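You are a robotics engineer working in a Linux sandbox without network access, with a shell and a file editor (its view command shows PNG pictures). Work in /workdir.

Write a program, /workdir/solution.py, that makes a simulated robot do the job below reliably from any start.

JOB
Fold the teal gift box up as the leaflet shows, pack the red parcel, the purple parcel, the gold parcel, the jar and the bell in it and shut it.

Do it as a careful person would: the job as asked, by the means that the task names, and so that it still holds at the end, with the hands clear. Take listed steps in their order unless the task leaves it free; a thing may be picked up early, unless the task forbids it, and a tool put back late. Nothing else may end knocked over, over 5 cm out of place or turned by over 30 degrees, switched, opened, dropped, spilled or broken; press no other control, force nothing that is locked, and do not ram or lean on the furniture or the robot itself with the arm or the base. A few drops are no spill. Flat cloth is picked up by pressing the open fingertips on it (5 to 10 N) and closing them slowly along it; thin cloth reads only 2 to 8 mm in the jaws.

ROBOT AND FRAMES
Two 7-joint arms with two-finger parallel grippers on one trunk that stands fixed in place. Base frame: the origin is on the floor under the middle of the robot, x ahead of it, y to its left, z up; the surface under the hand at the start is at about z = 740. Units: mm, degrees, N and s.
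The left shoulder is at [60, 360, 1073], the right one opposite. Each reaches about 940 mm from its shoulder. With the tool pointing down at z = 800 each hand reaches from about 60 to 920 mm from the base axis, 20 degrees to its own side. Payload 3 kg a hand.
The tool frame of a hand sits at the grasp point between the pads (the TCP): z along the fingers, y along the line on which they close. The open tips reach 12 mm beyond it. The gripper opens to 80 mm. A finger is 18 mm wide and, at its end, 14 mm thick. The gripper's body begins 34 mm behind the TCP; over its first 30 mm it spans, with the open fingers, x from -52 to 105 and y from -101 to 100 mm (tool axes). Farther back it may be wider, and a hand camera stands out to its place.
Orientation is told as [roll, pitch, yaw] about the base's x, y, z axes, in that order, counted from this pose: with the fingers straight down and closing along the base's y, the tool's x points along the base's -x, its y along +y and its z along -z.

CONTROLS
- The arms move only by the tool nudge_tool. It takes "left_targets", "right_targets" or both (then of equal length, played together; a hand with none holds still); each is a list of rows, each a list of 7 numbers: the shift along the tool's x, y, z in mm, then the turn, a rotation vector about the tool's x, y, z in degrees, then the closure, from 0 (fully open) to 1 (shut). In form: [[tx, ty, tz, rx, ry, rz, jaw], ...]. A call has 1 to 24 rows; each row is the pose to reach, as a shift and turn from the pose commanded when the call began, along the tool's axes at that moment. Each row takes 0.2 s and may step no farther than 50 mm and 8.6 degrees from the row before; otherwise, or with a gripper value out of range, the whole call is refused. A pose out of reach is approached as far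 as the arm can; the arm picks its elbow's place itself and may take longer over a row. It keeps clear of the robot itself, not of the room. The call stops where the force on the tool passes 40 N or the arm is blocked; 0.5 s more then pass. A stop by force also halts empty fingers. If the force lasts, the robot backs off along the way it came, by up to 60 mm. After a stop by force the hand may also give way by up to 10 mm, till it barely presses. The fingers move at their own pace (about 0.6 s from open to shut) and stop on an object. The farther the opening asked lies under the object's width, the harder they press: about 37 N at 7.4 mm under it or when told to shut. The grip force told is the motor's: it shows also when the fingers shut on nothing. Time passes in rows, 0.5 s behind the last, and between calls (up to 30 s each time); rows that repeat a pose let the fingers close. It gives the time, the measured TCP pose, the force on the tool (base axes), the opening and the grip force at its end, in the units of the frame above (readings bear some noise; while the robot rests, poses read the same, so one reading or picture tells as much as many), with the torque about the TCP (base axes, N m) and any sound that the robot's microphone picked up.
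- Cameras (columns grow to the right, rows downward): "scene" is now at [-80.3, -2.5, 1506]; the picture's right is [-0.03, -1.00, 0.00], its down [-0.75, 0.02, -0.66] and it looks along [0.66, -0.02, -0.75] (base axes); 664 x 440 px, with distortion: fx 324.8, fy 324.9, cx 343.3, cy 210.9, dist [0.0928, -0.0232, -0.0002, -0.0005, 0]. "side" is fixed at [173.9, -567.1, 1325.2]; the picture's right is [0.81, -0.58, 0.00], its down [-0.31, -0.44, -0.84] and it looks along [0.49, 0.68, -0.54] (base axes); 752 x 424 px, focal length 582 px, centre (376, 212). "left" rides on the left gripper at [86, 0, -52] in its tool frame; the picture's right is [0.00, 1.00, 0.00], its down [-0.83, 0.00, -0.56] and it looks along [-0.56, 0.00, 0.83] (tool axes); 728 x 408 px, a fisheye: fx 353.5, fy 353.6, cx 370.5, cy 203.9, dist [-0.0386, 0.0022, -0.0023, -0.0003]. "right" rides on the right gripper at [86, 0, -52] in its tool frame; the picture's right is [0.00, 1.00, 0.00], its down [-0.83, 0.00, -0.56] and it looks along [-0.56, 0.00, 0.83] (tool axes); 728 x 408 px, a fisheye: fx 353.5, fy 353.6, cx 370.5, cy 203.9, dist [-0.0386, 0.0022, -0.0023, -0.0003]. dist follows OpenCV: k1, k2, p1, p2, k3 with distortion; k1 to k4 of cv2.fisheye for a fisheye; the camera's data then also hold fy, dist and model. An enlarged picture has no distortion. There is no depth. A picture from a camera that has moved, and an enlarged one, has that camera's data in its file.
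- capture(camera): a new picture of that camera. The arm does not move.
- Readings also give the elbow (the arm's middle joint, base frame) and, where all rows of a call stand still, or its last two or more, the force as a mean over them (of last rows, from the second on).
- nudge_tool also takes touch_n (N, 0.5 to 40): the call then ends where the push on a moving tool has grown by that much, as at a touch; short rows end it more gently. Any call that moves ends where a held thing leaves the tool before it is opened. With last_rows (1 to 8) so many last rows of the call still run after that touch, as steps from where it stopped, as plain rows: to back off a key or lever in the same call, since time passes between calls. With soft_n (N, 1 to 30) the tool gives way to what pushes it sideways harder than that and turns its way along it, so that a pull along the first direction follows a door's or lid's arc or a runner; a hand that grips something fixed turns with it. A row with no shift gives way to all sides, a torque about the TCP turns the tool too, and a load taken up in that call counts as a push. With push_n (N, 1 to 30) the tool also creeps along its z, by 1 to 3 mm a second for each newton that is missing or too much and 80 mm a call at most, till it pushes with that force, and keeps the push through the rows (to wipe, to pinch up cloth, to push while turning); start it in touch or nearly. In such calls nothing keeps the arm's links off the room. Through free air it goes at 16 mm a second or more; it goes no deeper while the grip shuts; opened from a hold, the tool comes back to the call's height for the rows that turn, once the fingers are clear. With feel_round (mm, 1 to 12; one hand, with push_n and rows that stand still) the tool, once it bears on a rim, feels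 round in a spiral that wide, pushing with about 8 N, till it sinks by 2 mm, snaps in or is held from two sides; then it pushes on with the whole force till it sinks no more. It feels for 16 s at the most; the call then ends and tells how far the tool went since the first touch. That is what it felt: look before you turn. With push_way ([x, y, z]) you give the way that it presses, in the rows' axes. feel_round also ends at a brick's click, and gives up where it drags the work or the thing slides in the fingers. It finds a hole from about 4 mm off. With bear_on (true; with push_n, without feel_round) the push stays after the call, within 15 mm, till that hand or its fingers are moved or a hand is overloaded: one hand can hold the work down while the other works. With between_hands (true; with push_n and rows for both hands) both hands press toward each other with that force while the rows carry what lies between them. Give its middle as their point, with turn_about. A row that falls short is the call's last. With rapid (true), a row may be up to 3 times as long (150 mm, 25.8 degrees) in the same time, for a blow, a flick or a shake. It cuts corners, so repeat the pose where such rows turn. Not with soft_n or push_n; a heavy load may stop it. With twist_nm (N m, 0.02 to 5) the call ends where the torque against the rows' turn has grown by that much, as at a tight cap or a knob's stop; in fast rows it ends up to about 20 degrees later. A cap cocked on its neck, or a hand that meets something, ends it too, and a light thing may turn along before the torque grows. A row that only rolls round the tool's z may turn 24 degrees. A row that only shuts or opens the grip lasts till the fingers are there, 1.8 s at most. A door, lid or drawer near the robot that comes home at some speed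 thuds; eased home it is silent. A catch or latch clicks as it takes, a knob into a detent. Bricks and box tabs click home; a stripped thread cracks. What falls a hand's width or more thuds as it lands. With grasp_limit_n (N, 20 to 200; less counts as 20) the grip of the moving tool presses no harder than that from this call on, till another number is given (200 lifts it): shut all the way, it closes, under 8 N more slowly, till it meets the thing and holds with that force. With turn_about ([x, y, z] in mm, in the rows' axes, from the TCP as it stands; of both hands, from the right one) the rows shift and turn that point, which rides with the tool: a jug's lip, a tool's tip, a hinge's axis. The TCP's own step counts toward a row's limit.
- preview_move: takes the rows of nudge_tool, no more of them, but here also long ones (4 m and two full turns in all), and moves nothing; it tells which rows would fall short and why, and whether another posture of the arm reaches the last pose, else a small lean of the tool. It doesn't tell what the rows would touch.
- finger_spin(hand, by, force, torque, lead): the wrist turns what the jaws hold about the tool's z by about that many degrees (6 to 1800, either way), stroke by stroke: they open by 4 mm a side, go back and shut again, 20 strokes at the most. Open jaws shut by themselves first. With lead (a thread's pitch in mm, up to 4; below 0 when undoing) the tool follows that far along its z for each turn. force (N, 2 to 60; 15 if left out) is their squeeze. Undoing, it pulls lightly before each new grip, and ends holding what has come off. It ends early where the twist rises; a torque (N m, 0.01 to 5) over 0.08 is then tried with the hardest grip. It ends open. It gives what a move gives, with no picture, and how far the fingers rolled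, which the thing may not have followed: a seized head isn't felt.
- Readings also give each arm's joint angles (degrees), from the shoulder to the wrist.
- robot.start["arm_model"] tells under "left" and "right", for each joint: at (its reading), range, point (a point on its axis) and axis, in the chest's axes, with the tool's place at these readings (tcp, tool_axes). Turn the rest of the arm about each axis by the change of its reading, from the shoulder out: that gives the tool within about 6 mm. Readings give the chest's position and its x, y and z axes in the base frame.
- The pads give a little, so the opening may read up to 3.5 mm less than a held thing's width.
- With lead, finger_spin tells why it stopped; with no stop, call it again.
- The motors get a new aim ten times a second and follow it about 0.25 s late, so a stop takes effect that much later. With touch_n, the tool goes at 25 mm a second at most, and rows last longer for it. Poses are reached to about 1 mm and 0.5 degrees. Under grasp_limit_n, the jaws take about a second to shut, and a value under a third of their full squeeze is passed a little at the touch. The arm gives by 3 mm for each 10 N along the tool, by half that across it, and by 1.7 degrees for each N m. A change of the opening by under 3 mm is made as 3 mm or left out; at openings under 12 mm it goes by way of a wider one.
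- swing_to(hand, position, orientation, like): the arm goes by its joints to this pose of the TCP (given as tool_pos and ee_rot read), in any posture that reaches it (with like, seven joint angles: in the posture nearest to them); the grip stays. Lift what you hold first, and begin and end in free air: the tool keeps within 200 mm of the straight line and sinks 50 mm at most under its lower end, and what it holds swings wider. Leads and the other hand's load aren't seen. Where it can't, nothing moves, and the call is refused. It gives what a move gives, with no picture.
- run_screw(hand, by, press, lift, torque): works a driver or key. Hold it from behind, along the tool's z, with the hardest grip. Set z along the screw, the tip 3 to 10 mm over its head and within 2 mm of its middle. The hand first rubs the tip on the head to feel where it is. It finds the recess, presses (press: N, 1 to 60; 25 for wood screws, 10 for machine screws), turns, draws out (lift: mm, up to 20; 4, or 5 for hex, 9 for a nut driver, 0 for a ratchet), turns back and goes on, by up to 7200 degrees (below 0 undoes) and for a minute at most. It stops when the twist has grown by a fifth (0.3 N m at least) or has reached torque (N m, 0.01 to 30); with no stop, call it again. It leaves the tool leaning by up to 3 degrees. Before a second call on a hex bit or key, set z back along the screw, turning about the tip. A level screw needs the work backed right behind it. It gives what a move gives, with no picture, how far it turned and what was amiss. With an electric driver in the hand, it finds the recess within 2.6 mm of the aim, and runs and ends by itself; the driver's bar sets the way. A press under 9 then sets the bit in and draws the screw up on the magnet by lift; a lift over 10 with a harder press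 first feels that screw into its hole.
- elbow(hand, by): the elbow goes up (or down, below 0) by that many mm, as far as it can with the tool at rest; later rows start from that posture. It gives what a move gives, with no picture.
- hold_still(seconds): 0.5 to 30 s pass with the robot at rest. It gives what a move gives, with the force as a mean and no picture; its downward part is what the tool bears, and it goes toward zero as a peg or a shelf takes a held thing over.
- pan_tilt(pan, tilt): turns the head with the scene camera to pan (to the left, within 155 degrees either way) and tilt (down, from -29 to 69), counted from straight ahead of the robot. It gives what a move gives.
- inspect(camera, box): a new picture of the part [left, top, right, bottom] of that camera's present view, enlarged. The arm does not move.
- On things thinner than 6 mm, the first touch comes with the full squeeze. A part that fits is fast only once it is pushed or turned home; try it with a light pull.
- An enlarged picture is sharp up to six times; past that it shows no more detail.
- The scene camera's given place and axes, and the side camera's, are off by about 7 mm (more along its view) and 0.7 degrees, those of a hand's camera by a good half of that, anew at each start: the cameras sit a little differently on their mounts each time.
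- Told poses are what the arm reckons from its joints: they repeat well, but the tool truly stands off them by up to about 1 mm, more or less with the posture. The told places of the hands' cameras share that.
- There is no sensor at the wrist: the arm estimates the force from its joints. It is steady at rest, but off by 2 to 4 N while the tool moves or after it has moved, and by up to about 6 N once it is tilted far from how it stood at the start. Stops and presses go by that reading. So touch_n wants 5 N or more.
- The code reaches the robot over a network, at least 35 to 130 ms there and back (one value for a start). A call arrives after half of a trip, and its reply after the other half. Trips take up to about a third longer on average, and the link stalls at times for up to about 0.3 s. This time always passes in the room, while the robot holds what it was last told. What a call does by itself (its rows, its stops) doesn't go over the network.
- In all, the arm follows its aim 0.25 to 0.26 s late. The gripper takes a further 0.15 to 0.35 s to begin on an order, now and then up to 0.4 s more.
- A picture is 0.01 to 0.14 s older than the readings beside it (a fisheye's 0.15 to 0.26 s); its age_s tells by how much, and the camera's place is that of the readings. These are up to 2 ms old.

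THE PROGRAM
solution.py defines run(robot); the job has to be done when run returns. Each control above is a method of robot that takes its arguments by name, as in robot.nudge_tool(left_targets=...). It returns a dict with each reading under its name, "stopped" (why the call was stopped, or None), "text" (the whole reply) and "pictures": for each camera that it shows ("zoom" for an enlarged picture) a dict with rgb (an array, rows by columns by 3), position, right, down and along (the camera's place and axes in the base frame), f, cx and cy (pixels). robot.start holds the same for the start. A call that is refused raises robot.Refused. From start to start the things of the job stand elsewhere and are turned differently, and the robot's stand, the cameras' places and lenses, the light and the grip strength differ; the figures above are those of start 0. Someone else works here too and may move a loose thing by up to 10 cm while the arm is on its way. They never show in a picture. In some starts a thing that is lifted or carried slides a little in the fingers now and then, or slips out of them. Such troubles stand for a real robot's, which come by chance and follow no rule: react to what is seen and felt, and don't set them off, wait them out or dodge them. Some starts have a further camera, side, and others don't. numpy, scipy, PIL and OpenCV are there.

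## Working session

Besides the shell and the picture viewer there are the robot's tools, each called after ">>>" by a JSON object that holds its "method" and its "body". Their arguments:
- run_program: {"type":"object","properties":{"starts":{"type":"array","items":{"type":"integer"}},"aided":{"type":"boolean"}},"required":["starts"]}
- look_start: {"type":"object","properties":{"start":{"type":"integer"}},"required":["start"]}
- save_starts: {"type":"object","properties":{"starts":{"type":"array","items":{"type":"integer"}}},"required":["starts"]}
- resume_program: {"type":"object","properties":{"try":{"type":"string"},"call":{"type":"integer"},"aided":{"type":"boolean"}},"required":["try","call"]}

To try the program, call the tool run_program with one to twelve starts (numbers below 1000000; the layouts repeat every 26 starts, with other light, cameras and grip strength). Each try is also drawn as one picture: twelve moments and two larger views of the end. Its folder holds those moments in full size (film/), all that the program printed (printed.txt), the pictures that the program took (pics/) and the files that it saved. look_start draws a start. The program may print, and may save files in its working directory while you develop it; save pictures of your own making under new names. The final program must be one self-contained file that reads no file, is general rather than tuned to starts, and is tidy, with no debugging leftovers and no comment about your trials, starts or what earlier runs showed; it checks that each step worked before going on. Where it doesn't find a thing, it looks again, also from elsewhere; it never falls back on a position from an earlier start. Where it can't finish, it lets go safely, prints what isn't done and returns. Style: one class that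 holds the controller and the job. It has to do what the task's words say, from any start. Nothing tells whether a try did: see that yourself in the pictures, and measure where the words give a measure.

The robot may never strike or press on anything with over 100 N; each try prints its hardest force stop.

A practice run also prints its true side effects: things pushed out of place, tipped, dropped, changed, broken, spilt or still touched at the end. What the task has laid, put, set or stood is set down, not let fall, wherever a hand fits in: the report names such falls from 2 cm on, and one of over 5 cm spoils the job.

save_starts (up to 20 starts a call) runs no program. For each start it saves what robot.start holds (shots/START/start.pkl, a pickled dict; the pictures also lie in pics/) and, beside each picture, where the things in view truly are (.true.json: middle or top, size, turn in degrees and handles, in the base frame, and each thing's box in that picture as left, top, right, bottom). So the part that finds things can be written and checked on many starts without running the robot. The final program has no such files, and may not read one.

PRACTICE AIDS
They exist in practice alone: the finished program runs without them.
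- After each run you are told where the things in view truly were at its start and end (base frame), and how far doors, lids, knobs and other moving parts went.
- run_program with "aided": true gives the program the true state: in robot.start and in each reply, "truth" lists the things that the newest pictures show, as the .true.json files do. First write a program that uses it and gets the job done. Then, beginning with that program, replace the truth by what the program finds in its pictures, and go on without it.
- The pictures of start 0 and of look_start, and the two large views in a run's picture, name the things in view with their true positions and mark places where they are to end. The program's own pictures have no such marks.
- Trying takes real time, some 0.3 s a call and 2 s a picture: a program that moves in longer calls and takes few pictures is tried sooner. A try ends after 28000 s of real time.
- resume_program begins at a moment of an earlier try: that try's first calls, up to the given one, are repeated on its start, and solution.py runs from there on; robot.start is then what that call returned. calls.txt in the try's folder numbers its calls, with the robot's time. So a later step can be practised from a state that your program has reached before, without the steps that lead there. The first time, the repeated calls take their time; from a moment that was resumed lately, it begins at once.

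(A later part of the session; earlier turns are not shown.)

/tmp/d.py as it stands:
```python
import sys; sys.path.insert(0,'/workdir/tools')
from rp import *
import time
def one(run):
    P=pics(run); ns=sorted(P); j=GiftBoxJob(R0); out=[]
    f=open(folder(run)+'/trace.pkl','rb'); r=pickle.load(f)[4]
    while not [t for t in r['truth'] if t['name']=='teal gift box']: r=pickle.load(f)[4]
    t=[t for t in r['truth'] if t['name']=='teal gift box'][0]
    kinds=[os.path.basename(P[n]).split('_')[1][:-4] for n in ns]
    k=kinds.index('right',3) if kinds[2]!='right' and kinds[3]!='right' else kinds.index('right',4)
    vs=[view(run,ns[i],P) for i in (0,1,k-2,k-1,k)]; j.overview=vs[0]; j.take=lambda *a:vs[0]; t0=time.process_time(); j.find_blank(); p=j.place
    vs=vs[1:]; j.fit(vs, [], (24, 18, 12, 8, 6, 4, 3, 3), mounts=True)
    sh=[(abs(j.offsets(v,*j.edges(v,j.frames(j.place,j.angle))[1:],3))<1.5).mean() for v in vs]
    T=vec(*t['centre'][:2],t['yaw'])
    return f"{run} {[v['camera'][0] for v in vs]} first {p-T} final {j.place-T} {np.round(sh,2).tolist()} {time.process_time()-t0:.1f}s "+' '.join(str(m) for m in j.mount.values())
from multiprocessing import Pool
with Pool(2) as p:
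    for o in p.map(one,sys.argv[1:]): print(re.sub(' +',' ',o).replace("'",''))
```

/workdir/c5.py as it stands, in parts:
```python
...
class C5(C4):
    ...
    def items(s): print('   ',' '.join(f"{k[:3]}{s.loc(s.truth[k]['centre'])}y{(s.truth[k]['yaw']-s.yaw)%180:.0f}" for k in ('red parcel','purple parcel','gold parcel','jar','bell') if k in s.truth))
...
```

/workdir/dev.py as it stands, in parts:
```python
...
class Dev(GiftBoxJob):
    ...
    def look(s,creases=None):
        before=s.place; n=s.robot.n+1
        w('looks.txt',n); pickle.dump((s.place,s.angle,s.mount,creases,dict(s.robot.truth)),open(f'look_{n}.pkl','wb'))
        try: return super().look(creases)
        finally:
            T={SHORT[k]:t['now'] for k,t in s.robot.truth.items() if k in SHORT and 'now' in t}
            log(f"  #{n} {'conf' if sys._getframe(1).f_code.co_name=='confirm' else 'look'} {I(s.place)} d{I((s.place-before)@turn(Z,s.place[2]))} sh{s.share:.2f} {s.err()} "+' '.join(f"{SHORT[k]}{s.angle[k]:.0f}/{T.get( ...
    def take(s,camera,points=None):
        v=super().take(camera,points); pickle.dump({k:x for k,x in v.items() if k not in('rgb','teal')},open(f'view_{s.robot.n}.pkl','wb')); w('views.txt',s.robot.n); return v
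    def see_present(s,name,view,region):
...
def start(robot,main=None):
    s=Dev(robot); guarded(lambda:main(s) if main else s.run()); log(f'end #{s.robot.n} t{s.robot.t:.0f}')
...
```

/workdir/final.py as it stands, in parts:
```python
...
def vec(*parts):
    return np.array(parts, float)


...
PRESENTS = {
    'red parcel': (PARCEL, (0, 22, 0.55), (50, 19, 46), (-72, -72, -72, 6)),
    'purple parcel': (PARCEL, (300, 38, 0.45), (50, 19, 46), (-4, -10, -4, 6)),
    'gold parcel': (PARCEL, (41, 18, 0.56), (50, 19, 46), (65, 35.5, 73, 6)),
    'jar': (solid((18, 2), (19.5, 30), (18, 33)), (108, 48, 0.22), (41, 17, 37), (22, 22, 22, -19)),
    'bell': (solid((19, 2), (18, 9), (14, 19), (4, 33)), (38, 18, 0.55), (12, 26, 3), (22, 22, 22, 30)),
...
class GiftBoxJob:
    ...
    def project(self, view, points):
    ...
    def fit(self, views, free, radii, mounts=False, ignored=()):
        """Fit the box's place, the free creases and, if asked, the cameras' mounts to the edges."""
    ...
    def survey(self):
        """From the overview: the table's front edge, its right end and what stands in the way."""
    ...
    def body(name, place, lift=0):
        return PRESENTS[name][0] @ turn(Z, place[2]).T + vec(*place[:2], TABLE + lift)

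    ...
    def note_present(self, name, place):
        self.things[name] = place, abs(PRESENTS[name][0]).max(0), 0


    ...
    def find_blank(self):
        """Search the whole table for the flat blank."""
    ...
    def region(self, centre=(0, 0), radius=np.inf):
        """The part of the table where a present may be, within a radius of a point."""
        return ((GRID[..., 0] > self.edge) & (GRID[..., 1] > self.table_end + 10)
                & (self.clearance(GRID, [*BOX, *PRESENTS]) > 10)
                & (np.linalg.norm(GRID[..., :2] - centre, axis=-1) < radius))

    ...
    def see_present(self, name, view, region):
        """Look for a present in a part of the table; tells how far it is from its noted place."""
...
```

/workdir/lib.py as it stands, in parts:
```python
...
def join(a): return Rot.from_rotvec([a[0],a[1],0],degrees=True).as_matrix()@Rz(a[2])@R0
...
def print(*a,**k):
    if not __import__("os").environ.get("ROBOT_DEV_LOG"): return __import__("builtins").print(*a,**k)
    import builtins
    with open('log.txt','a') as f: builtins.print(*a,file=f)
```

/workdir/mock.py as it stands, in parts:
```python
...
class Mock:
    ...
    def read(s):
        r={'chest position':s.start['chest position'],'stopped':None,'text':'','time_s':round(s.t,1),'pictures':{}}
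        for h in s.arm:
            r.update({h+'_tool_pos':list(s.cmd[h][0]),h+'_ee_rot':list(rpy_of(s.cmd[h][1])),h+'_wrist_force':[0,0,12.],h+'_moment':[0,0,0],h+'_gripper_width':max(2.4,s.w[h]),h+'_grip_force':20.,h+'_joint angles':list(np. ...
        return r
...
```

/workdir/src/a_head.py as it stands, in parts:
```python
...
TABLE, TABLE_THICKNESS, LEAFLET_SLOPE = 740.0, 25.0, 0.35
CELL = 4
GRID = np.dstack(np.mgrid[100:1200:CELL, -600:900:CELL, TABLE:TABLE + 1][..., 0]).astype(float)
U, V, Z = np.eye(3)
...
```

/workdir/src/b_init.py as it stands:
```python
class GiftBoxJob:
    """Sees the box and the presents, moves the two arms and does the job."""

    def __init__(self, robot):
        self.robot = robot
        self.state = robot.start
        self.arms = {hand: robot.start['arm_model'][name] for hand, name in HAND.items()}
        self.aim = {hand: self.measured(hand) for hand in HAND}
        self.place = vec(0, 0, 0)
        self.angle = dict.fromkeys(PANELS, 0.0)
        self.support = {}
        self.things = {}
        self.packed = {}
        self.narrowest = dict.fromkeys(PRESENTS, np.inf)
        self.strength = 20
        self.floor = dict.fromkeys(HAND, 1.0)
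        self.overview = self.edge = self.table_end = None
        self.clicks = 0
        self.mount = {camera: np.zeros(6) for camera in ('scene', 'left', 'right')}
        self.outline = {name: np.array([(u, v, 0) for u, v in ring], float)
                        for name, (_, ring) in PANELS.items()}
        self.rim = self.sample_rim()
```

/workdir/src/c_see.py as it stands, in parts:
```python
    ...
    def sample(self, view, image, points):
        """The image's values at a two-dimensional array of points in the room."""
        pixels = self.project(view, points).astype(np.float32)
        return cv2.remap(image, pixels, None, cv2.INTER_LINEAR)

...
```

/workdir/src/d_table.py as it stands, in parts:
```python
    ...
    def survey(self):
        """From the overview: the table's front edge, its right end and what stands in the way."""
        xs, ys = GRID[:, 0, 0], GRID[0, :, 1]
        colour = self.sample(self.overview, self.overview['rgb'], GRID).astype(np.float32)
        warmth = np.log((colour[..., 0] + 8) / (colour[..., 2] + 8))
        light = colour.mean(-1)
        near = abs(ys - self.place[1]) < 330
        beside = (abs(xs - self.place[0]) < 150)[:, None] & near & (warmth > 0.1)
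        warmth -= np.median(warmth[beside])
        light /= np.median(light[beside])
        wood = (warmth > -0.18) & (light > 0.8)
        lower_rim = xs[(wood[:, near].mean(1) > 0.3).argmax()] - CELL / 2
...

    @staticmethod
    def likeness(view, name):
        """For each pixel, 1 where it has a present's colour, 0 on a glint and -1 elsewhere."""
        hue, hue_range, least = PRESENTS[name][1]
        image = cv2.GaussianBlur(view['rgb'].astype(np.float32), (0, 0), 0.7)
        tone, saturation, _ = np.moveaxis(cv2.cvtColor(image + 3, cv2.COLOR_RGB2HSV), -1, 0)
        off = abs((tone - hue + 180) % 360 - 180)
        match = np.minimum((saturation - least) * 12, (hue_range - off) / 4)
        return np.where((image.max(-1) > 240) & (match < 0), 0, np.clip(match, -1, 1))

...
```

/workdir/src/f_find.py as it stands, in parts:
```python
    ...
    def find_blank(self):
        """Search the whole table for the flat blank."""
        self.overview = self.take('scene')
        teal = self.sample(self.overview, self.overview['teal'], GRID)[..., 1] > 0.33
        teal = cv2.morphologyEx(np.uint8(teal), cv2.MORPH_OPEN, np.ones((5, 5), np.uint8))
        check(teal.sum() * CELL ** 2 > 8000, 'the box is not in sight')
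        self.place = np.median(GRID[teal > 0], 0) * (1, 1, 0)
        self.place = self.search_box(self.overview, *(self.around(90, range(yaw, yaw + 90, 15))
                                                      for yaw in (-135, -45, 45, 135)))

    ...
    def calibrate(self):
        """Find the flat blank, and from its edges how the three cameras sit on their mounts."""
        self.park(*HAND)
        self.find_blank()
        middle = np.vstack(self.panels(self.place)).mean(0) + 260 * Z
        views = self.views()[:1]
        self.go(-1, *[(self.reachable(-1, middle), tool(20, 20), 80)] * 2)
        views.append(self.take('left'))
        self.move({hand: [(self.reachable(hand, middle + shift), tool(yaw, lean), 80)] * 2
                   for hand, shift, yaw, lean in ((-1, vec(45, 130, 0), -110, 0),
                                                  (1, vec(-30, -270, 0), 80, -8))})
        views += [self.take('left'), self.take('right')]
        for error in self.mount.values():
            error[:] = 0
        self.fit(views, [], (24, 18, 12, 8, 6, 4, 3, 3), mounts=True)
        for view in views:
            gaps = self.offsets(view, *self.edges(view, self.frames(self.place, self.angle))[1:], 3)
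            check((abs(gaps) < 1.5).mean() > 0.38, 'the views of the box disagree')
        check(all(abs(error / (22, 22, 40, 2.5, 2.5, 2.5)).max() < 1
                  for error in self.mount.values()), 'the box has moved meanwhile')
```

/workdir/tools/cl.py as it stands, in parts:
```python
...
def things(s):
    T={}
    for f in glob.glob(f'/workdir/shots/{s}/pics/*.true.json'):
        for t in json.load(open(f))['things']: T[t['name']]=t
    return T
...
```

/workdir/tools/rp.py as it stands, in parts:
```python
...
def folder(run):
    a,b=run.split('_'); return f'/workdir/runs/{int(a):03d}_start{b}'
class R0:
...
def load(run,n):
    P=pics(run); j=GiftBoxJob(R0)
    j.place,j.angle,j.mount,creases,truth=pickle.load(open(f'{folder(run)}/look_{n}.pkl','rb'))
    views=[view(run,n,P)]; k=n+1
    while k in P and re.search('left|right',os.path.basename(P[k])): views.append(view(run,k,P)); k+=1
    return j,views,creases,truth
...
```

```bash
cd /workdir && cat > /tmp/cams.py <<'E'
import sys,glob,os,pickle; sys.path.insert(0,'/workdir')
import numpy as np, cv2
rows=[]
for d in glob.glob('/workdir/shots/*'):
    P=pickle.load(open(d+'/start.pkl','rb'))['pictures']
    for cam in('scene','left','right'):
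        rgb=P[cam]['rgb'].astype(np.float32); r,g,b=np.moveaxis(cv2.GaussianBlur(rgb,(0,0),0.6),-1,0); sh=cv2.blur((np.minimum(g,b)-r)/(g+25),(5,5))
        top=np.percentile(sh,99.3); c=np.median(rgb[sh>top-0.06],0)
        grey=rgb.mean(-1); lap=cv2.Laplacian(grey,cv2.CV_32F); noise=np.median(abs(lap[100:300,200:500])); sharp=np.percentile(abs(cv2.Sobel(grey,cv2.CV_32F,1,0)),99.5)/np.percentile(abs(cv2.Sobel(cv2.GaussianBlur(grey,(0,0),2),cv2.CV_32F,1,0)),99.5)
        rows.append((int(os.path.basename(d)),cam,top,c[0]/c[1],c[2]/c[1],grey[100:300,200:500].mean(),noise,sharp,(rgb.max(-1)>250).mean()))
for cam in('scene','left','right'):
    R=[r for r in rows if r[1]==cam]; A=np.array([r[2:] for r in R])
    for i,nm in enumerate(['top','r/g','b/g','bright','noise','sharp','sat']):
        ok=np.ones(len(A),bool) if i>2 or i==0 else A[:,0]>0.15
        o=[k for k in np.argsort(A[:,i]) if ok[k]]
        print(cam,nm,' '.join(f'{R[k][0]}:{A[k,i]:.2f}' for k in o[:4]),f'| med {np.median(A[ok,i]):.2f} |',' '.join(f'{R[k][0]}:{A[k,i]:.2f}' for k in o[-4:]))
E
python /tmp/cams.py
```

```text
scene top 6:0.41 1020:0.42 1032:0.42 1002:0.42 | med 0.46 | 18:0.49 1003:0.49 1015:0.49 1004:0.50
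scene r/g 1004:0.41 11:0.41 1013:0.41 1015:0.41 | med 0.44 | 1032:0.47 9:0.47 4:0.48 6:0.48
scene b/g 6:0.97 1000:0.97 1039:0.97 1014:0.97 | med 1.01 | 1025:1.10 1026:1.10 1015:1.12 24:1.13
scene bright 1036:69.37 1033:78.72 1013:80.13 1021:83.88 | med 98.24 | 1027:113.01 1005:121.03 1018:149.83 1034:163.67
scene noise 13:3.00 1013:3.00 1024:3.00 1035:3.33 | med 5.00 | 1021:7.00 17:7.00 1029:7.33 1032:7.33
scene sharp 1004:2.08 1011:2.09 5:2.10 4:2.10 | med 2.29 | 10:2.67 18:2.68 1034:2.71 1000:2.75
scene sat 3:0.00 1009:0.00 21:0.00 1013:0.00 | med 0.03 | 1003:0.06 1025:0.07 1034:0.08 1018:0.19
left top 1014:0.38 1020:0.42 1037:0.43 6:0.43 | med 0.49 | 1013:0.52 18:0.52 1035:0.53 1004:0.53
left r/g 18:0.40 1004:0.41 1035:0.41 1025:0.42 | med 0.45 | 1020:0.48 13:0.49 6:0.49 1014:0.51
left b/g 1014:0.92 1037:0.95 1020:0.95 1032:0.95 | med 1.02 | 1013:1.08 12:1.08 1035:1.10 1025:1.10
left bright 1009:101.62 18:103.99 1032:109.13 1:111.27 | med 132.32 | 1001:167.79 1027:170.72 16:178.15 13:181.59
left noise 21:1.33 1019:1.67 1039:1.67 17:1.67 | med 3.00 | 1005:4.67 1004:4.67 2:4.67 22:5.00
left sharp 3:1.68 19:1.68 1030:1.73 1032:1.76 | med 2.11 | 1010:2.56 20:2.56 1034:2.59 8:2.60
left sat 1009:0.00 14:0.00 1028:0.00 9:0.00 | med 0.00 | 24:0.08 16:0.12 13:0.16 1029:0.17
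right top 1023:0.40 1032:0.40 6:0.41 4:0.43 | med 0.49 | 1:0.51 1030:0.52 1004:0.52 1031:0.54
right r/g 1030:0.40 1031:0.41 1:0.42 1035:0.42 | med 0.45 | 2:0.48 1023:0.49 7:0.49 1032:0.49
right b/g 1023:0.94 6:0.94 1032:0.95 1016:0.96 | med 1.03 | 0:1.08 1005:1.10 1035:1.11 1026:1.12
right bright 1030:91.95 1038:92.88 1037:93.41 4:94.20 | med 116.66 | 10:144.42 1031:144.82 1000:148.25 1026:155.55
right noise 1017:1.67 1032:1.67 10:2.00 19:2.00 | med 3.33 | 20:5.00 1035:5.00 12:5.33 1012:5.33
right sharp 17:1.74 1011:1.83 0:1.89 1007:1.90 | med 2.23 | 1009:2.60 6:2.61 25:2.65 1013:2.68
right sat 8:0.00 18:0.00 1038:0.00 1:0.00 | med 0.01 | 13:0.12 1000:0.13 7:0.13 1026:0.16
```

```bash
cd /workdir && python - <<'E'
from PIL import Image
L=[(1018,'scene'),(1034,'scene'),(1036,'scene'),(1029,'left'),(1026,'right'),(1014,'left')]
o=Image.new('RGB',(500*3,320*2))
for i,(s,c) in enumerate(L): o.paste(Image.open(f'/workdir/shots/{s}/pics/000_{c}.png').convert('RGB').resize((500,320)),(500*(i%3),320*(i//3)))
o.save('/workdir/view/cams.png')
E
cat src/g_sides.py
```

```text
    # ------------------------------------------------------------------ the sides

    def rock(self, hand, side):
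        """Give a flat side its first bend: squeeze it from edge to base and tip the hand."""
        def pose(height, span, tip, opening=None):
            return self.at(vec(side * (SIDE_U - 10), 0, height), turn(V, -side * tip) @ tool(90 * hand),
                           opening or span, -side * U, span / 2 + PAD)

        def tip_height(reach):
            position, axes, _ = self.measured(hand)
            return position[2] + TIP * axes[2, 2] + reach * abs(axes[2, 1]) - TABLE

        self.go(hand, pose(30, 51, -2))
        self.confirm()
        self.go(hand, *[pose(height, 51, -2) for height in (12, 7, 5, 3.5, 2, 0, -2)])
        touch = tip_height(51 / 2 + PAD)
        check(1 < touch < 6.5, 'the fingers do not rest on the blank')
        pressed = touch - 24 / np.clip(self.reading(hand, 'wrist_force')[2] / (touch + 2), 1.8, 3)
        self.go(hand, *[pose(touch + 0.3, span, -2, order)
                        for span, order in ((51, 51), (47.5, 44), (44, 44))])
        self.go(hand, pose(pressed, 44, -2), pose(pressed, 44, -2, 40.8), step=4)
        order = 40.8
        while self.squeeze(hand) < 14 and order > 35:
            order -= 3.2
            self.go(hand, pose(pressed, 44, -2, order))
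        check(self.squeeze(hand) > 7, "the side's edge is not between the fingers")
        self.floor[hand] = tip_height(-self.opening(hand) / 2)
        self.go(hand, pose(pressed, self.opening(hand) + 1, 31, order), swing=2.5)
        span, held = self.opening(hand), self.squeeze(hand) > 3
        self.wait(2)
        self.go(hand, pose(touch, span, 31, order), pose(touch + 2, span + 4, 31, 54),
                pose(touch + 2, 54, 31), pose(touch + 8, 54, 0))
        self.shift_box(-8 * side)
        check(held, "the side's edge has slipped off the finger")

    def prise(self, hand, side):
        """Pinch a slightly bent side by its edge and turn it up."""
        ahead = max(self.angle[SIDE[side]] - 17, 0)

        def pose(out, height, tip, span, opening, share=1.0, reach=0.5):
            bend = turn(V, -side * ahead * share)
            return self.at(side * SIDE_U * U + bend @ vec(side * out, 0, height),
                           bend @ turn(V, -side * tip) @ tool(90 * hand), opening, side * U, span * reach)

        low = self.floor[hand] + 2.2
        self.go(hand, pose(58, low + 30, -10, 54, 54))
        self.confirm()
        self.go(hand, pose(58, low + 10, -10, 54, 54), pose(56, low + 5, -10, 44, 28),
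                *[pose(out, low + up, -10, 28, 28)
                  for out, up in ((54, 2), (51, 0.5), (47, 0), (43, 0), (40, 0))])
        self.go(hand, *[pose(40, low, -10, span, 0) for span in (26, 23, 22, 20)])
        self.go(hand, *[pose(out, low + up, tip, span, 0, 1 - up / 30) for out, up, tip, span in (
            (40, 4, -10, 16), (40, 9, -10, 13), (40, 15, -10, 10), (38, 21, -8, 8), (36, 26, -4, 6),
            (33, 30, 0, 6))], holding=True)
        check(self.opening(hand) > 1, 'the side has slipped out')
        tip = np.clip((self.opening(hand) - 2.6) * 11, 0, 40)
        self.go(hand, pose(18, 41, tip, 5, 0, 0), step=4, swing=4, holding=True)
        self.wait(1)
        self.go(hand, pose(16, 42, tip, 0, 64, 0), pose(20, 44, tip / 2, 0, 64, 0),
                pose(22, 46, 0, 0, 64, 0))
        self.shift_box(18 * side)
        self.angle[SIDE[side]] = 58

    def hover_side(self, hand, side):
        """Bring a hand over a side; tells the side's angle."""
        name = SIDE[side]
        self.hover({hand: self.at(vec(side * 135, 0, 105), tool(90 * hand), 54)},
                   {name: (0, max(self.angle[name] + 10, 72))}, SWIVEL)
        return self.angle[name]

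    def lift_side(self, side):
        """Bend a side up far enough to be held; the first one is bent where the blank lies."""
        self.settle(FOLDING)
        hand = min((side, -side), key=lambda hand: beyond(
            self.stretch(hand, side * vec(10, SIDE_U), 0, self.place), 320, 785).max())
        rocked = False
        for _ in range(6):
            angle = self.hover_side(hand, side)
            if angle > 38:
                return
            if angle > (9 if rocked else 17):
                rocked = False
                self.attempt(self.prise, hand, side)
            else:
                rocked = self.attempt(self.rock, hand, side)
        check(False, f'the {SIDE[side]} does not come up')

    def hold_down(self, hand, u, v, opening=50, depth=7):
        """Press the blank on the table with both fingertips."""
        def pose(height):
            return self.at(vec(u, v, height), tool(90 + 90 * hand, -10), opening, hand * U, 8)

        self.go(hand, pose(100), pose(55))
        self.confirm()
        self.go(hand, *map(pose, (25, 9, 5, 3, 3 - depth / 2, 3 - depth)))
        sunk = self.measured(hand)[0][2] - self.aim[hand][0][2]
        check(3 < sunk < 14, 'the hand does not rest on the base')
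        self.confirm()

    def sideways(self, side, v):
        """Tool axes for work on a side, leant where it lies close to the shoulder or far from it."""
        stretch = self.stretch(side, side * 105, v, self.place)
        return turn(U, np.interp(stretch, (240, 315, 775, 835), (-30, 0, 0, 15))) @ tool(90)

    def push_side(self, side, top, dwell):
        """Push a raised side over with the back of the shut fingers, so that it stays upright."""
        def pose(angle, out=0):
            bite = 2 + max(angle - 135, 0) / 10 - out
            length = SIDE_HEIGHT - 9 * (angle >= 90)
            across = length * cos(angle) + 1.5 * sin(angle) - bite * sin(max(angle, 90))
            height = 1.5 + length * sin(angle) - 1.5 * cos(angle) + bite * cos(max(angle, 90))
            point = vec(side * (SIDE_U + across), -20 + 60 * axes[1, 2], height - 9 * (angle < 90))
            return self.at(point, axes, 0, -side * U, 13 if angle < 90 else 10)

        axes = self.sideways(side, -100)
        start, end = min(self.angle[SIDE[side]], 84), min(top, 136)
        self.go(side, raised(pose(start, 16), 70), pose(start, 16), pose(start, 5),
                *map(pose, np.linspace(start, end, int(end - start) // 8 + 2)))
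        if top > 141:
            self.go(side, *map(pose, np.linspace(141, top, 4)))
        self.wait(dwell)
        self.go(side, *[pose(angle) for angle in (140, 120, 102) if angle < top], pose(92, 3),
                pose(90, 14), raised(pose(90, 14), 70))
        self.angle[SIDE[side]] = 90

    def fold_ear(self, side, end, top=160):
        """Sweep an ear round with one finger and squeeze it against the side with the other."""
        def pose(angle, opening, out=0, wall=87):
            outward = vec(side * sin(wall), 0, -cos(wall))
            along = end * V * cos(angle) - outward * sin(angle)
            normal = outward * cos(angle) + end * V * sin(angle)
            length = 43 if angle < 90 else 34 + max(angle - 120, 0) / 8
            u, v, _ = (vec(side * (SIDE_U + 32 * cos(wall) + 10 * (angle < 90)), end * (EAR_V + 9), 0)
                       + length * along + (1.5 + out) * normal)
            return self.at(vec(u, v, 24), self.sideways(side, end * 123), opening, -side * U, opening / 2)

        self.go(side, raised(pose(-60, 56, 9), 70), pose(-60, 56, 9),
                *[pose(angle, 56) for angle in (-48, -36, -24, -12, 0, 12, 25, 40, 55, 70, 85, 100, 115)])
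        self.go(side, pose(125, 42, wall=88), pose(135, 42, wall=88), pose(145, 28, wall=89),
                pose(top - 5, 28, wall=90), pose(top, 3.2 - 38 * sin(top) / cos(top), wall=90))
        self.wait(1.5)
        self.go(side, pose(145, 40, wall=88), pose(130, 56), pose(115, 56), pose(100, 56, 2),
                pose(91, 56, 8), raised(pose(91, 56, 8), 60))
        self.angle[f'{HAND[side]} {END[end]} ear'] = 89

    def fold_side(self, side):
        """Stand one side up and turn its ears in, while the other hand holds the blank down."""
        wall = SIDE[side]
        ears = {end: f'{HAND[side]} {END[end]} ear' for end in (-side, side)}

        def hover():
            creases = {wall: (25, 100)}
            if self.angle[wall] > 70:
                creases.update(dict.fromkeys(ears.values(), (-60, 100)))
            self.hover({side: self.at(vec(side * 175, 10, 120), tool(90), 0),
                        -side: self.at(vec(-side * 75, 10, 110), tool(90 - 90 * side, -10), 50)},
                       creases, SWIVEL)

        if self.angle[wall] < 38:
            self.lift_side(side)
        self.settle(FOLDING)
        hover()
        check(self.angle[wall] > 36, f'the {wall} lies too flat')
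        self.hold_down(-side, -side * 62, 16)
        if self.angle[wall] < 86 and all(self.angle[ear] < 45 for ear in ears.values()):
            self.push_side(side, 158, 8)
        for end, ear in ears.items():
            if self.angle[ear] < 83:
                self.fold_ear(side, end)
        self.push_side(side, 102, 0.5)
        self.rise(-side, 110)
        hover()
        check(self.angle[wall] > 82 and all(self.angle[ear] > 82 for ear in ears.values()),
              f'the {wall} or one of its ears has sprung back')
```

View /workdir/view/cams.png

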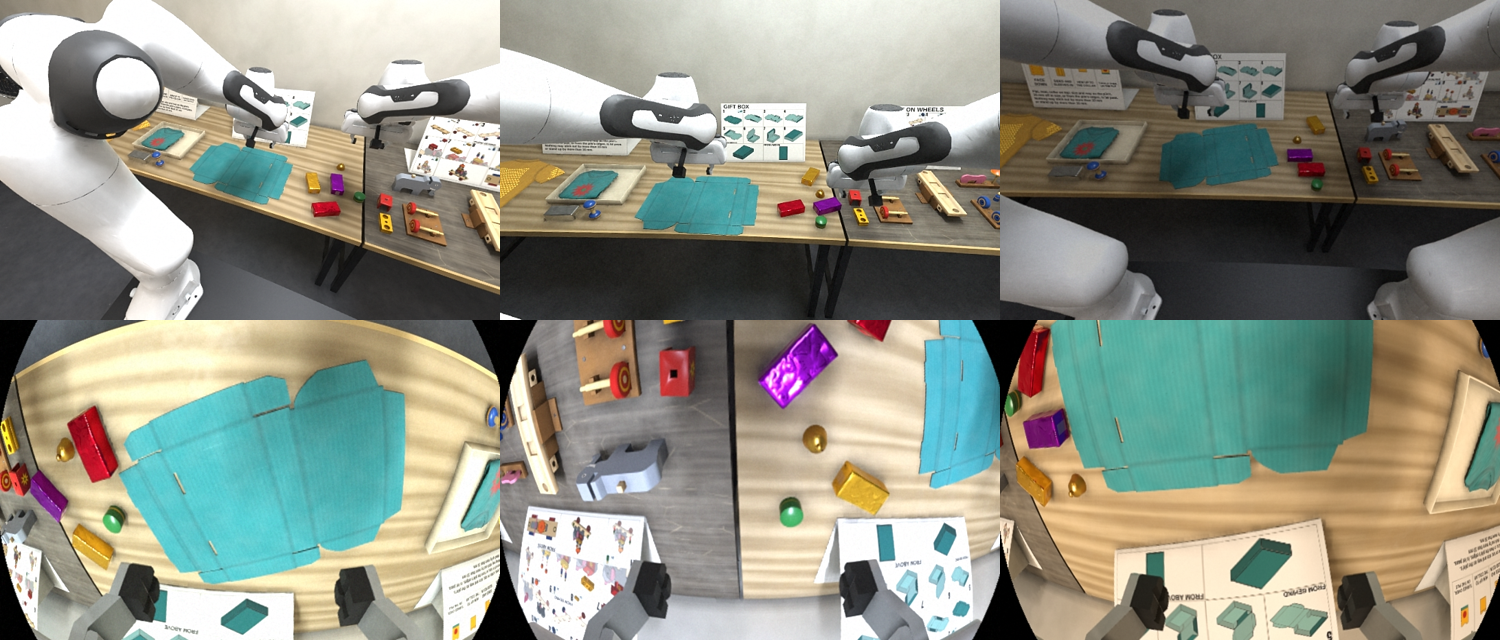

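```bash
cd /workdir && python - <<'E'
def sub(f,*pairs):
    s=open(f).read()
    for a,b in zip(pairs[::2],pairs[1::2]):
        assert s.count(a)==1,(f,a,s.count(a)); s=s.replace(a,b)
    open(f,'w').write(s)
open('/workdir/tools/sub.py','w').write('''def sub(f,*pairs):
    f=f if '/' in f or f=='dev.py' else '/workdir/src/'+f
    s=open(f).read()
    for a,b in zip(pairs[::2],pairs[1::2]):
        assert s.count(a)==1,(f,a,s.count(a)); s=s.replace(a,b)
    open(f,'w').write(s)
''')
sub('src/c_see.py','''    @staticmethod
    def as_view(camera, picture):
        """A picture with its camera's name and two measures of teal: a contrast and a share."""
        red, green, blue = np.moveaxis(
            cv2.GaussianBlur(picture['rgb'].astype(np.float32), (0, 0), 0.6), -1, 0)
        contrast = np.minimum(green, blue) - red
        return dict(picture, camera=camera, teal=np.dstack([contrast, contrast / (green + 25)]))
''','''    def as_view(self, camera, picture):
        """A picture with its true colours and two measures of teal: a contrast and a share."""
        colour = np.float32(picture['rgb'] * self.tint[camera])
        red, green, blue = np.moveaxis(cv2.GaussianBlur(colour, (0, 0), 0.6), -1, 0)
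        contrast = np.minimum(green, blue) - red
        return dict(picture, camera=camera, colour=colour,
                    teal=np.dstack([contrast, contrast / (green + 25)]))

    def balance(self, camera):
        """A new view, from whose most teal part, the blank, the camera's colour cast is learnt."""
        view = self.take(camera)
        share = cv2.blur(view['teal'][..., 1], (9, 9))
        tint = TEAL / np.median(view['rgb'][share > np.percentile(share, 99.3) - 0.07], 0)
        self.tint[camera] = np.clip(tint / tint[1], 0.7, 1.4)
        return self.as_view(camera, view)
''')
sub('src/d_table.py',"self.sample(self.overview, self.overview['rgb'], GRID).astype(np.float32)","self.sample(self.overview, self.overview['colour'], GRID)",
"cv2.GaussianBlur(view['rgb'].astype(np.float32), (0, 0), 0.7)","cv2.GaussianBlur(view['colour'], (0, 0), 0.7)")
sub('src/f_find.py','''        self.overview = self.take('scene')
        teal =''','''        self.overview = self.balance('scene')
        teal =''',"views.append(self.take('left'))","views.append(self.balance('left'))","self.take('left'), self.take('right')]","self.take('left'), self.balance('right')]")
sub('src/b_init.py',"        self.outline =","        self.tint = dict.fromkeys(self.mount, np.ones(3))\n        self.outline =")
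sub('src/a_head.py',"CELL = 4\n","TEAL = np.array([64.0, 143.0, 146.0])\nCELL = 4\n")
s=open('dev.py').read().replace("('rgb','teal')","('rgb','teal','colour')").replace("pickle.dump((s.place,s.angle,s.mount,creases,dict(s.robot.truth))","pickle.dump((s.place,s.angle,s.mount,creases,dict(s.robot.truth),s.tint)"); open('dev.py','w').write(s)
E
python tools/build.py; grep -n "as_view\|'rgb'" tools/*.py /tmp/a.py /tmp/b.py src/*.py | cut -c1-220; cat tools/rp.py
```

```text
tools/dry.py:23:    def take(s,camera,points=None): return s.as_view(camera,s.robot.start['pictures'][camera])
tools/ortho.py:9:    return cv2.remap(pic['rgb'],px[...,0],px[...,1],cv2.INTER_LINEAR)
tools/rp.py:18:    v['rgb']=cv2.imread(P[n])[...,::-1].copy(); return GiftBoxJob.as_view(v['camera'],v)
tools/rp.py:28:        im=np.ascontiguousarray(v['rgb'][...,::-1]); fr=j.frames(j.place,j.angle)
src/c_see.py:33:    def as_view(self, camera, picture):
src/c_see.py:35:        colour = np.float32(picture['rgb'] * self.tint[camera])
src/c_see.py:45:        tint = TEAL / np.median(view['rgb'][share > np.percentile(share, 99.3) - 0.07], 0)
src/c_see.py:47:        return self.as_view(camera, view)
src/c_see.py:52:            return self.as_view(camera, self.robot.capture(camera=camera)['pictures'][camera])
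src/c_see.py:54:        size = vec(*self.overview['rgb'].shape[1::-1])
src/c_see.py:57:        return self.as_view(camera, reply['pictures']['zoom'])
src/c_see.py:136:        shown = ((pixels > 0) & (pixels < view['rgb'].shape[1::-1])).all(1)
"""Offline replay helpers: load(run, look_n) -> job, views ; draw(job, views) -> image"""
import sys,glob,pickle,os,re
sys.path.insert(0,'/workdir')
import numpy as np, cv2, importlib
import final
from final import *
np.set_printoptions(precision=1,suppress=True,linewidth=200)
def folder(run):
    a,b=run.split('_'); return f'/workdir/runs/{int(a):03d}_start{b}'
class R0:
    start=pickle.load(open(sorted(glob.glob('/workdir/shots/*/start.pkl'))[0],'rb'))
def pics(run):
    d=folder(run); ns=[int(x) for x in open(d+'/views.txt').read().split()]
    ps=[p for p in sorted(glob.glob(d+'/pics/*.png'),key=lambda p:int(os.path.basename(p).split('_')[0])) if not os.path.basename(p).startswith('000')]
    return dict(zip(ns,ps))
def view(run,n,P=None):
    P=P or pics(run); v=pickle.load(open(f'{folder(run)}/view_{n}.pkl','rb'))
    v['rgb']=cv2.imread(P[n])[...,::-1].copy(); return GiftBoxJob.as_view(v['camera'],v)
def load(run,n):
    P=pics(run); j=GiftBoxJob(R0)
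    j.place,j.angle,j.mount,creases,truth=pickle.load(open(f'{folder(run)}/look_{n}.pkl','rb'))
    views=[view(run,n,P)]; k=n+1
    while k in P and re.search('left|right',os.path.basename(P[k])): views.append(view(run,k,P)); k+=1
    return j,views,creases,truth
def draw(j,views,name,scale=1):
    out=[]
    for v in views:
        im=np.ascontiguousarray(v['rgb'][...,::-1]); fr=j.frames(j.place,j.angle)
        idx,p,a=j.edges(v,fr); g=j.offsets(v,p,a,3); px=j.project(v,p)
        for q,x in zip(px,g): cv2.circle(im,tuple(int(c) for c in q),2,(0,255,0) if abs(x)<1.5 else (0,0,255),-1)
        cv2.putText(im,f"{(abs(g)<1.5).sum()}/{len(g)}",(5,20),0,0.7,(255,255,255),2)
        out.append(cv2.resize(im,None,fx=408*scale/im.shape[0],fy=408*scale/im.shape[0],interpolation=cv2.INTER_AREA))
    im=np.hstack(out)
    if name: cv2.imwrite(name,im)
    return im
if __name__=='__main__':
    rows=[]
    for a in sys.argv[1:]:
        run,n=a.split(':'); j,views,creases,truth=load(run,int(n)); sh=j.match_box(views,creases or {}); print(a,sh,j.place,{k:round(v) for k,v in j.angle.items() if k in('back wall','lid','flap','left wing','right wing')})
        rows.append(draw(j,views,None,0.8))
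    W=max(r.shape[1] for r in rows); cv2.imwrite('/workdir/view/rp.png',np.vstack([np.pad(r,((0,0),(0,W-r.shape[1]),(0,0))) for r in rows]))
```

```bash
cd /workdir && python - <<'E'
import sys; sys.path.insert(0,'/workdir/tools'); from sub import sub
sub('/workdir/tools/rp.py',"def view(run,n,P=None):","J0=GiftBoxJob(R0)\ndef view(run,n,P=None,j=J0):","GiftBoxJob.as_view(v['camera'],v)","j.as_view(v['camera'],v)",
"j.place,j.angle,j.mount,creases,truth=pickle.load(open(f'{folder(run)}/look_{n}.pkl','rb'))","j.place,j.angle,j.mount,creases,truth,*t=pickle.load(open(f'{folder(run)}/look_{n}.pkl','rb'))\n    if t: J0.tint=j.tint=t[0]")
sub('/tmp/d.py',"j.take=lambda *a:vs[0]; t0=time.process_time(); j.find_blank(); p=j.place","j.take=lambda *a:vs[0]; t0=time.process_time(); j.find_blank(); p=j.place\n    for i in (2,4): j.take=lambda *a:vs[i]; j.balance(vs[i]['camera'])\n    vs=[j.as_view(v['camera'],v) for v in vs]","+' '.join(str(m) for m in j.mount.values())","+' '.join(str(np.round(m,2).tolist()) for m in j.tint.values())")
E
export OMP_NUM_THREADS=1 OPENBLAS_NUM_THREADS=1; python /tmp/d.py 77_35 77_1 77_72 77_13; cat /tmp/a.py | head -40; cat tools/dry.py
```

```text
77_35 [s, l, l, r] first [-5.2 -5.3 0.6] final [ 1.1 -2.1 0. ] [0.85, 0.87, 0.9, 0.67] 1.6s [1.0, 1.0, 1.07] [1.01, 1.0, 1.04] [0.82, 1.0, 1.16]
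77_1 [s, l, l, r] first [1.7 0.8 0.3] final [-1. -0.8 -0.4] [0.85, 0.84, 0.92, 0.68] 1.6s [0.96, 1.0, 1.04] [0.98, 1.0, 1.03] [1.09, 1.0, 0.99]
77_72 [s, l, l, r] first [13.8 14.9 -0.3] final [-1. -1.2 -0.3] [0.85, 0.79, 0.91, 0.83] 1.6s [1.01, 1.0, 0.96] [0.98, 1.0, 0.97] [1.02, 1.0, 0.97]
77_13 [s, l, l, r] first [19.3 7.7 -0.1] final [ 0.4 -0.5 -0.3] [0.75, 0.9, 0.84, 0.69] 1.6s [0.97, 1.0, 1.01] [0.92, 1.0, 1.01] [1.0, 1.0, 0.97]
import pickle,sys
def tr(run):
    a,b=run.split('_'); f=open(f'/workdir/runs/{int(a):03d}_start{b}/trace.pkl','rb')
    while True:
        try: yield pickle.load(f)
        except EOFError: return
for run in sys.argv[1:]:
    print(run)
    for n,tag,name,k,r in tr(run):
        if tag.split(':')[0] in('tip_lid','enter_wings','tuck_flap') and name=='nudge_tool':
            T={t['name'].replace('teal gift box ',''):t for t in r.get('truth') or []}
            print(' ',n,tag,round(r['time_s'],1),{k:round(T[k]['now'],1) for k in ('back wall','lid','left lid wing','right lid wing','lid flap') if k in T},T.get('teal gift box',{}).get('centre'),T.get('teal gift box',{}).get('yaw'))
"""Dry run of final.py on the kinematic mock: reach, joint margins, arm gap, clearance per step."""
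import sys; sys.path.insert(0,'/workdir')
import final, pickle, json, glob, numpy as np, inspect, collections
from final import *
from mock import Mock
final.check=lambda c,t:None
class M(Mock):
    def nudge_tool(s,**k):
        for h in ('left','right'):
            t=k.get(h+'_targets')
            if t:
                assert len(t)<=24; p=np.zeros(3); r=Rotation.identity()
                for x in t:
                    q=Rotation.from_rotvec(x[3:6],degrees=True)
                    assert np.linalg.norm(np.array(x[:3])-p)<50 and np.degrees((r.inv()*q).magnitude())<8.6,(s.tag,x); p=np.array(x[:3]); r=q
        return super().nudge_tool(**k)
    def hold_still(s,seconds): s.t+=seconds; return s.read()
STEPS='calibrate rock prise drag hover_side slide hold_down push_side fold_ear fold_side raise_front roll_front lock_front fold_front take_tray raise_back fold_wing fold_lid hover_present pick set_aside put pack tip_lid enter_wings tuck_flap lid_is_shut settle run'.split()
class Dry(GiftBoxJob):
    def __init__(s,n):
        s.n=n; super().__init__(M(n,quiet=True)); s.clear=collections.defaultdict(lambda:(999,'')); s.target=None; s.notes=[]
        s.T={t['name']:t for f in glob.glob(f'/workdir/shots/{n}/pics/*.true.json') for t in json.load(open(f))['things']}
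    def take(s,camera,points=None): return s.as_view(camera,s.robot.start['pictures'][camera])
    def calibrate(s):
        b=s.T['teal gift box']; s.overview=s.take('scene'); vs=[s.take(c) for c in ('scene','left','right')]
        s.place=s.search_box(vs[0],[vec(*b['centre'][:2],b['yaw'])]); s.fit(vs,[],[24,18,12,8,6,4,3,3],True)
        s.find_blank=lambda:None; s.fit=lambda *a,**k:None; m={k:v.copy() for k,v in s.mount.items()}
        super().calibrate(); s.mount=m
    def see_present(s,name,view,region):
        if name not in s.things: t=s.T[name]; s.note_present(name,vec(*t['centre'][:2],t['yaw']))
        if view['camera']!='scene': s.target=name
        return 0
    def look(s,c=None): return 0
    def lock_front(s): s.clicks=2; super().lock_front()
    def match_box(s,*a): s.support={0:-abs(s.angle['lid']-s.lid)}; s.angle['lid']=s.lid
    lid=0
    def tuck_flap(s): super().tuck_flap(); s.lid=92
    def rock(s,h,sd): super().rock(h,sd); s.angle[f'{HAND[sd]} side']=16; s.floor[h]=1
    def best_place(s,zone,**a):
        p=super().best_place(zone,**a)
        if p is not s.place and s.angle['left side']>36: s.notes.append(f'{"FLPS"[[id(x["zone"]) for x in (FOLDING,LIDDING,PACKING,SHUTTING)].index(id(zone))]}{p[:2].astype(int)}m{s.zm(zone,[p]):.0f}')
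        return p
    def zm(s,zone,places): return 99-max(c.max() for c in s.crowding(zone,places,99).values())
    def path_to(s,g,h,sd):
        p=super().path_to(g,h,sd)
        if np.linalg.norm(g-s.place)>40: s.notes.append(f'path m{s.zm(s.rim[1][s.rim[3]],p):.0f}')
        return p
    def set_aside(s,n,h,*a): super().set_aside(n,h,*a); s.notes.append(f'{HAND[h][0]}>{n[:4]}{s.things[n][0][:2].astype(int)}'); s.target=None
    def nudge(s,rows,**k):
        names=[f.function for f in inspect.stack(0)]; tag=next(n for n in names if n in STEPS); s.robot.tag=tag
        for name in s.things:
            if name==s.target or (name in [*BOX,*s.packed] and tag not in('pick','set_aside','hover_present')): continue
            others=[o for o in s.things if o!=name]
            c=min(s.clearance(s.hand_points(*w),others).min() for row in rows.values() for w in row)
            s.clear[tag]=min(s.clear[tag],(round(c),name.split()[0]))
        super().nudge(rows,**k)
def one(n):
    j=Dry(n); j.run(); out=[f'{n} t{j.robot.t:.0f} sw{j.robot.swings} edge {j.edge:.0f} '+' '.join(j.notes)]
    by=collections.defaultdict(list)
    for l in j.robot.log: by[l[0]].append(l)
    for tag,L in by.items():
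        g=min(l[1] for l in L); e=max(l[2] for l in L); lim=min(l[3] for l in L); dq=max(l[4] for l in L); c=j.clear[tag]
        bad=[x for x,ok in ((f'gap{g}',g>8),(f'err{e}',e<2),(f'{lim[1]}:{lim[0]}',lim[0]>2),(f'dq{dq}',dq<32),(f'{c[1]}{c[0]}',c[0]>5)) if not ok]
        if bad: out.append(f'{tag}[{" ".join(bad)}]')
    return ' '.join(out)
if __name__=='__main__':
    from multiprocessing import Pool
    final.print=lambda *a:None
    ns=[int(a) for a in sys.argv[1:]] or range(26)
    with Pool(2) as p:
        for o in p.imap(one,ns): print(o,flush=True)
```

```bash
cd /workdir && sed -i "s/        b=s.T\['teal gift box'\]; s.overview=s.take('scene')/        b=s.T['teal gift box']; s.balance('scene'); s.balance('left'); s.overview=s.take('scene')/; s/s.find_blank=lambda:None;/s.find_blank=lambda:None; s.balance=s.take;/" tools/dry.py && cat > /tmp/per.py <<'E'
import sys,glob,os,pickle,json; sys.path.insert(0,'/workdir')
from final import *
class R: pass
def one(n):
    r=R(); r.start=pickle.load(open(f'/workdir/shots/{n}/start.pkl','rb')); j=GiftBoxJob(r); j.take=lambda c,p=None:j.as_view(c,r.start['pictures'][c])
    T={c:{t['name']:t for t in json.load(open(f'/workdir/shots/{n}/pics/000_{c}.true.json'))['things']} for c in('scene','left','right')}; A={k:v for t in T.values() for k,v in t.items()}
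    out=[]
    j.find_blank(); b=A['teal gift box']; e=j.place-vec(*b['centre'][:2],b['yaw']); e[2]=(e[2]+180)%360-180
    if np.linalg.norm(e*(1,1,5))>35: out.append(f'blank{e.round()}')
    j.balance('left')
    if (j.take('right')['teal'][...,1]>0.2).mean()>0.02: j.balance('right')
    vs=[j.take(c) for c in('scene','left','right')]; j.fit(vs,[],[24,18,12,8,6,4,3,3],True); j.survey()
    for c in('scene','right'):
        j.things={k:v for k,v in j.things.items() if k not in PRESENTS}; v=j.take(c)
        for name in PRESENTS:
            t=T[c].get(name)
            if not t: 
                if name in A: j.note_present(name,vec(*A[name]['centre'][:2],A[name]['yaw']))
                continue
            px=j.project(v,j.body(name,(*t['centre'][:2],t['yaw'])))
            if (px<3).any() or (px>vec(*v['rgb'].shape[1::-1])-3).any(): continue
            j.see_present(name,v,j.region())
            if name not in j.things: out.append(f'{c[0]}:{name[:4]} none'); continue
            p=j.things[name][0]; d=np.linalg.norm(p[:2]-t['centre'][:2]); a=abs((p[2]-t['yaw']+90)%180-90)*('parcel' in name)
            if d>14 or a>12: out.append(f'{c[0]}:{name[:4]} {d:.0f}/{a:.0f}')
    lf=j.things.get('leaflet')
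    return n%26,f'{n}: e{j.edge:.0f} t{j.table_end:.0f} l{j.things["left side"][0][1]-500:.0f} f{lf[0][0]-200 if lf else 0:.0f} '+' '.join(out)
from multiprocessing import Pool
with Pool(2) as p: R_=sorted(p.map(one,[int(os.path.basename(d)) for d in glob.glob('/workdir/shots/*')]))
for L in range(26): print(' | '.join(o for l,o in R_ if l==L))
E
export OMP_NUM_THREADS=1 OPENBLAS_NUM_THREADS=1; time python /tmp/per.py
```

```text
0: e409 t-280 l573 f838  | 1014: e414 t-276 l575 f838 
1015: e455 t-184 l713 f924  | 1: e463 t-168 l705 f922 
1016: e360 t-320 l553 f818  | 2: e360 t-332 l541 f822 
1017: e307 t-284 l605 f772  | 3: e315 t-272 l605 f780 
1018: e405 t-180 l701 f839  | 4: e409 t-180 l701 f830 
1019: e410 t-276 l605 f874  | 5: e410 t-276 l613 f871 
1020: e405 t-284 l601 f802  | 6: e409 t-276 l601 f804 
1021: e513 t-324 l553 f934  | 7: e517 t-324 l545 f932 
1022: e463 t-320 l549 f911  | 8: e463 t-328 l545 f913 
1023: e414 t-272 l601 f841  | 9: e418 t-272 l601 f857 
1024: e405 t-328 l541 f827  | 10: e409 t-336 l541 f869 
1025: e459 t-276 l606 f896  | 11: e463 t-276 l605 f902 
1000: e414 t-172 l705 f862  | 1026: e422 t-172 l709 f880 s:jar 17/0 | 12: e405 t-180 l705 f861 
1001: e203 t-276 l501 f628  | 1027: e207 t-272 l501 f628  | 13: e208 t-272 l501 f632 
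1002: e405 t-324 l553 f855  | 1028: e414 t-324 l549 f865  | 14: e405 t-332 l549 f851 
1003: e463 t-224 l653 f910  | 1029: e459 t-228 l653 f908  | 15: e463 t-228 l649 f934 
1004: e364 t-220 l657 f800  | 1030: e360 t-224 l653 f784  | 16: e364 t-220 l649 f797 
1005: e463 t-380 l497 f853  | 1031: e459 t-380 l497 f888  | 17: e463 t-376 l501 f867 
1006: e472 t-328 l545 f917 blank[ 23. -28.   0.] s:jar 14/0 | 1032: e451 t-320 l545 f882  | 18: e463 t-328 l541 f861 
1007: e517 t-280 l573 f868  | 1033: e517 t-276 l601 f966  | 19: e521 t-280 l601 f970 
1008: e566 t-280 l597 f1020  | 1034: e561 t-280 l597 f1005  | 20: e562 t-276 l601 f1020 
1009: e463 t-276 l593 f916  | 1035: e463 t-276 l597 f918  | 21: e455 t-268 l585 f845 s:gold 19/1 s:bell 17/0
1010: e418 t-324 l553 f850  | 1036: e410 t-328 l549 f844  | 22: e409 t-324 l557 f840 
1011: e409 t-284 l601 f853  | 1037: e414 t-272 l609 f858  | 23: e414 t-280 l601 f847 
1012: e414 t-284 l605 f835  | 1038: e414 t-280 l605 f835  | 24: e409 t-284 l601 f831 
1013: e360 t-228 l657 f810  | 1039: e360 t-224 l653 f789  | 25: e360 t-224 l653 f803 
real	1m14.730s
user	2m15.925s
sys	0m0.548s
```

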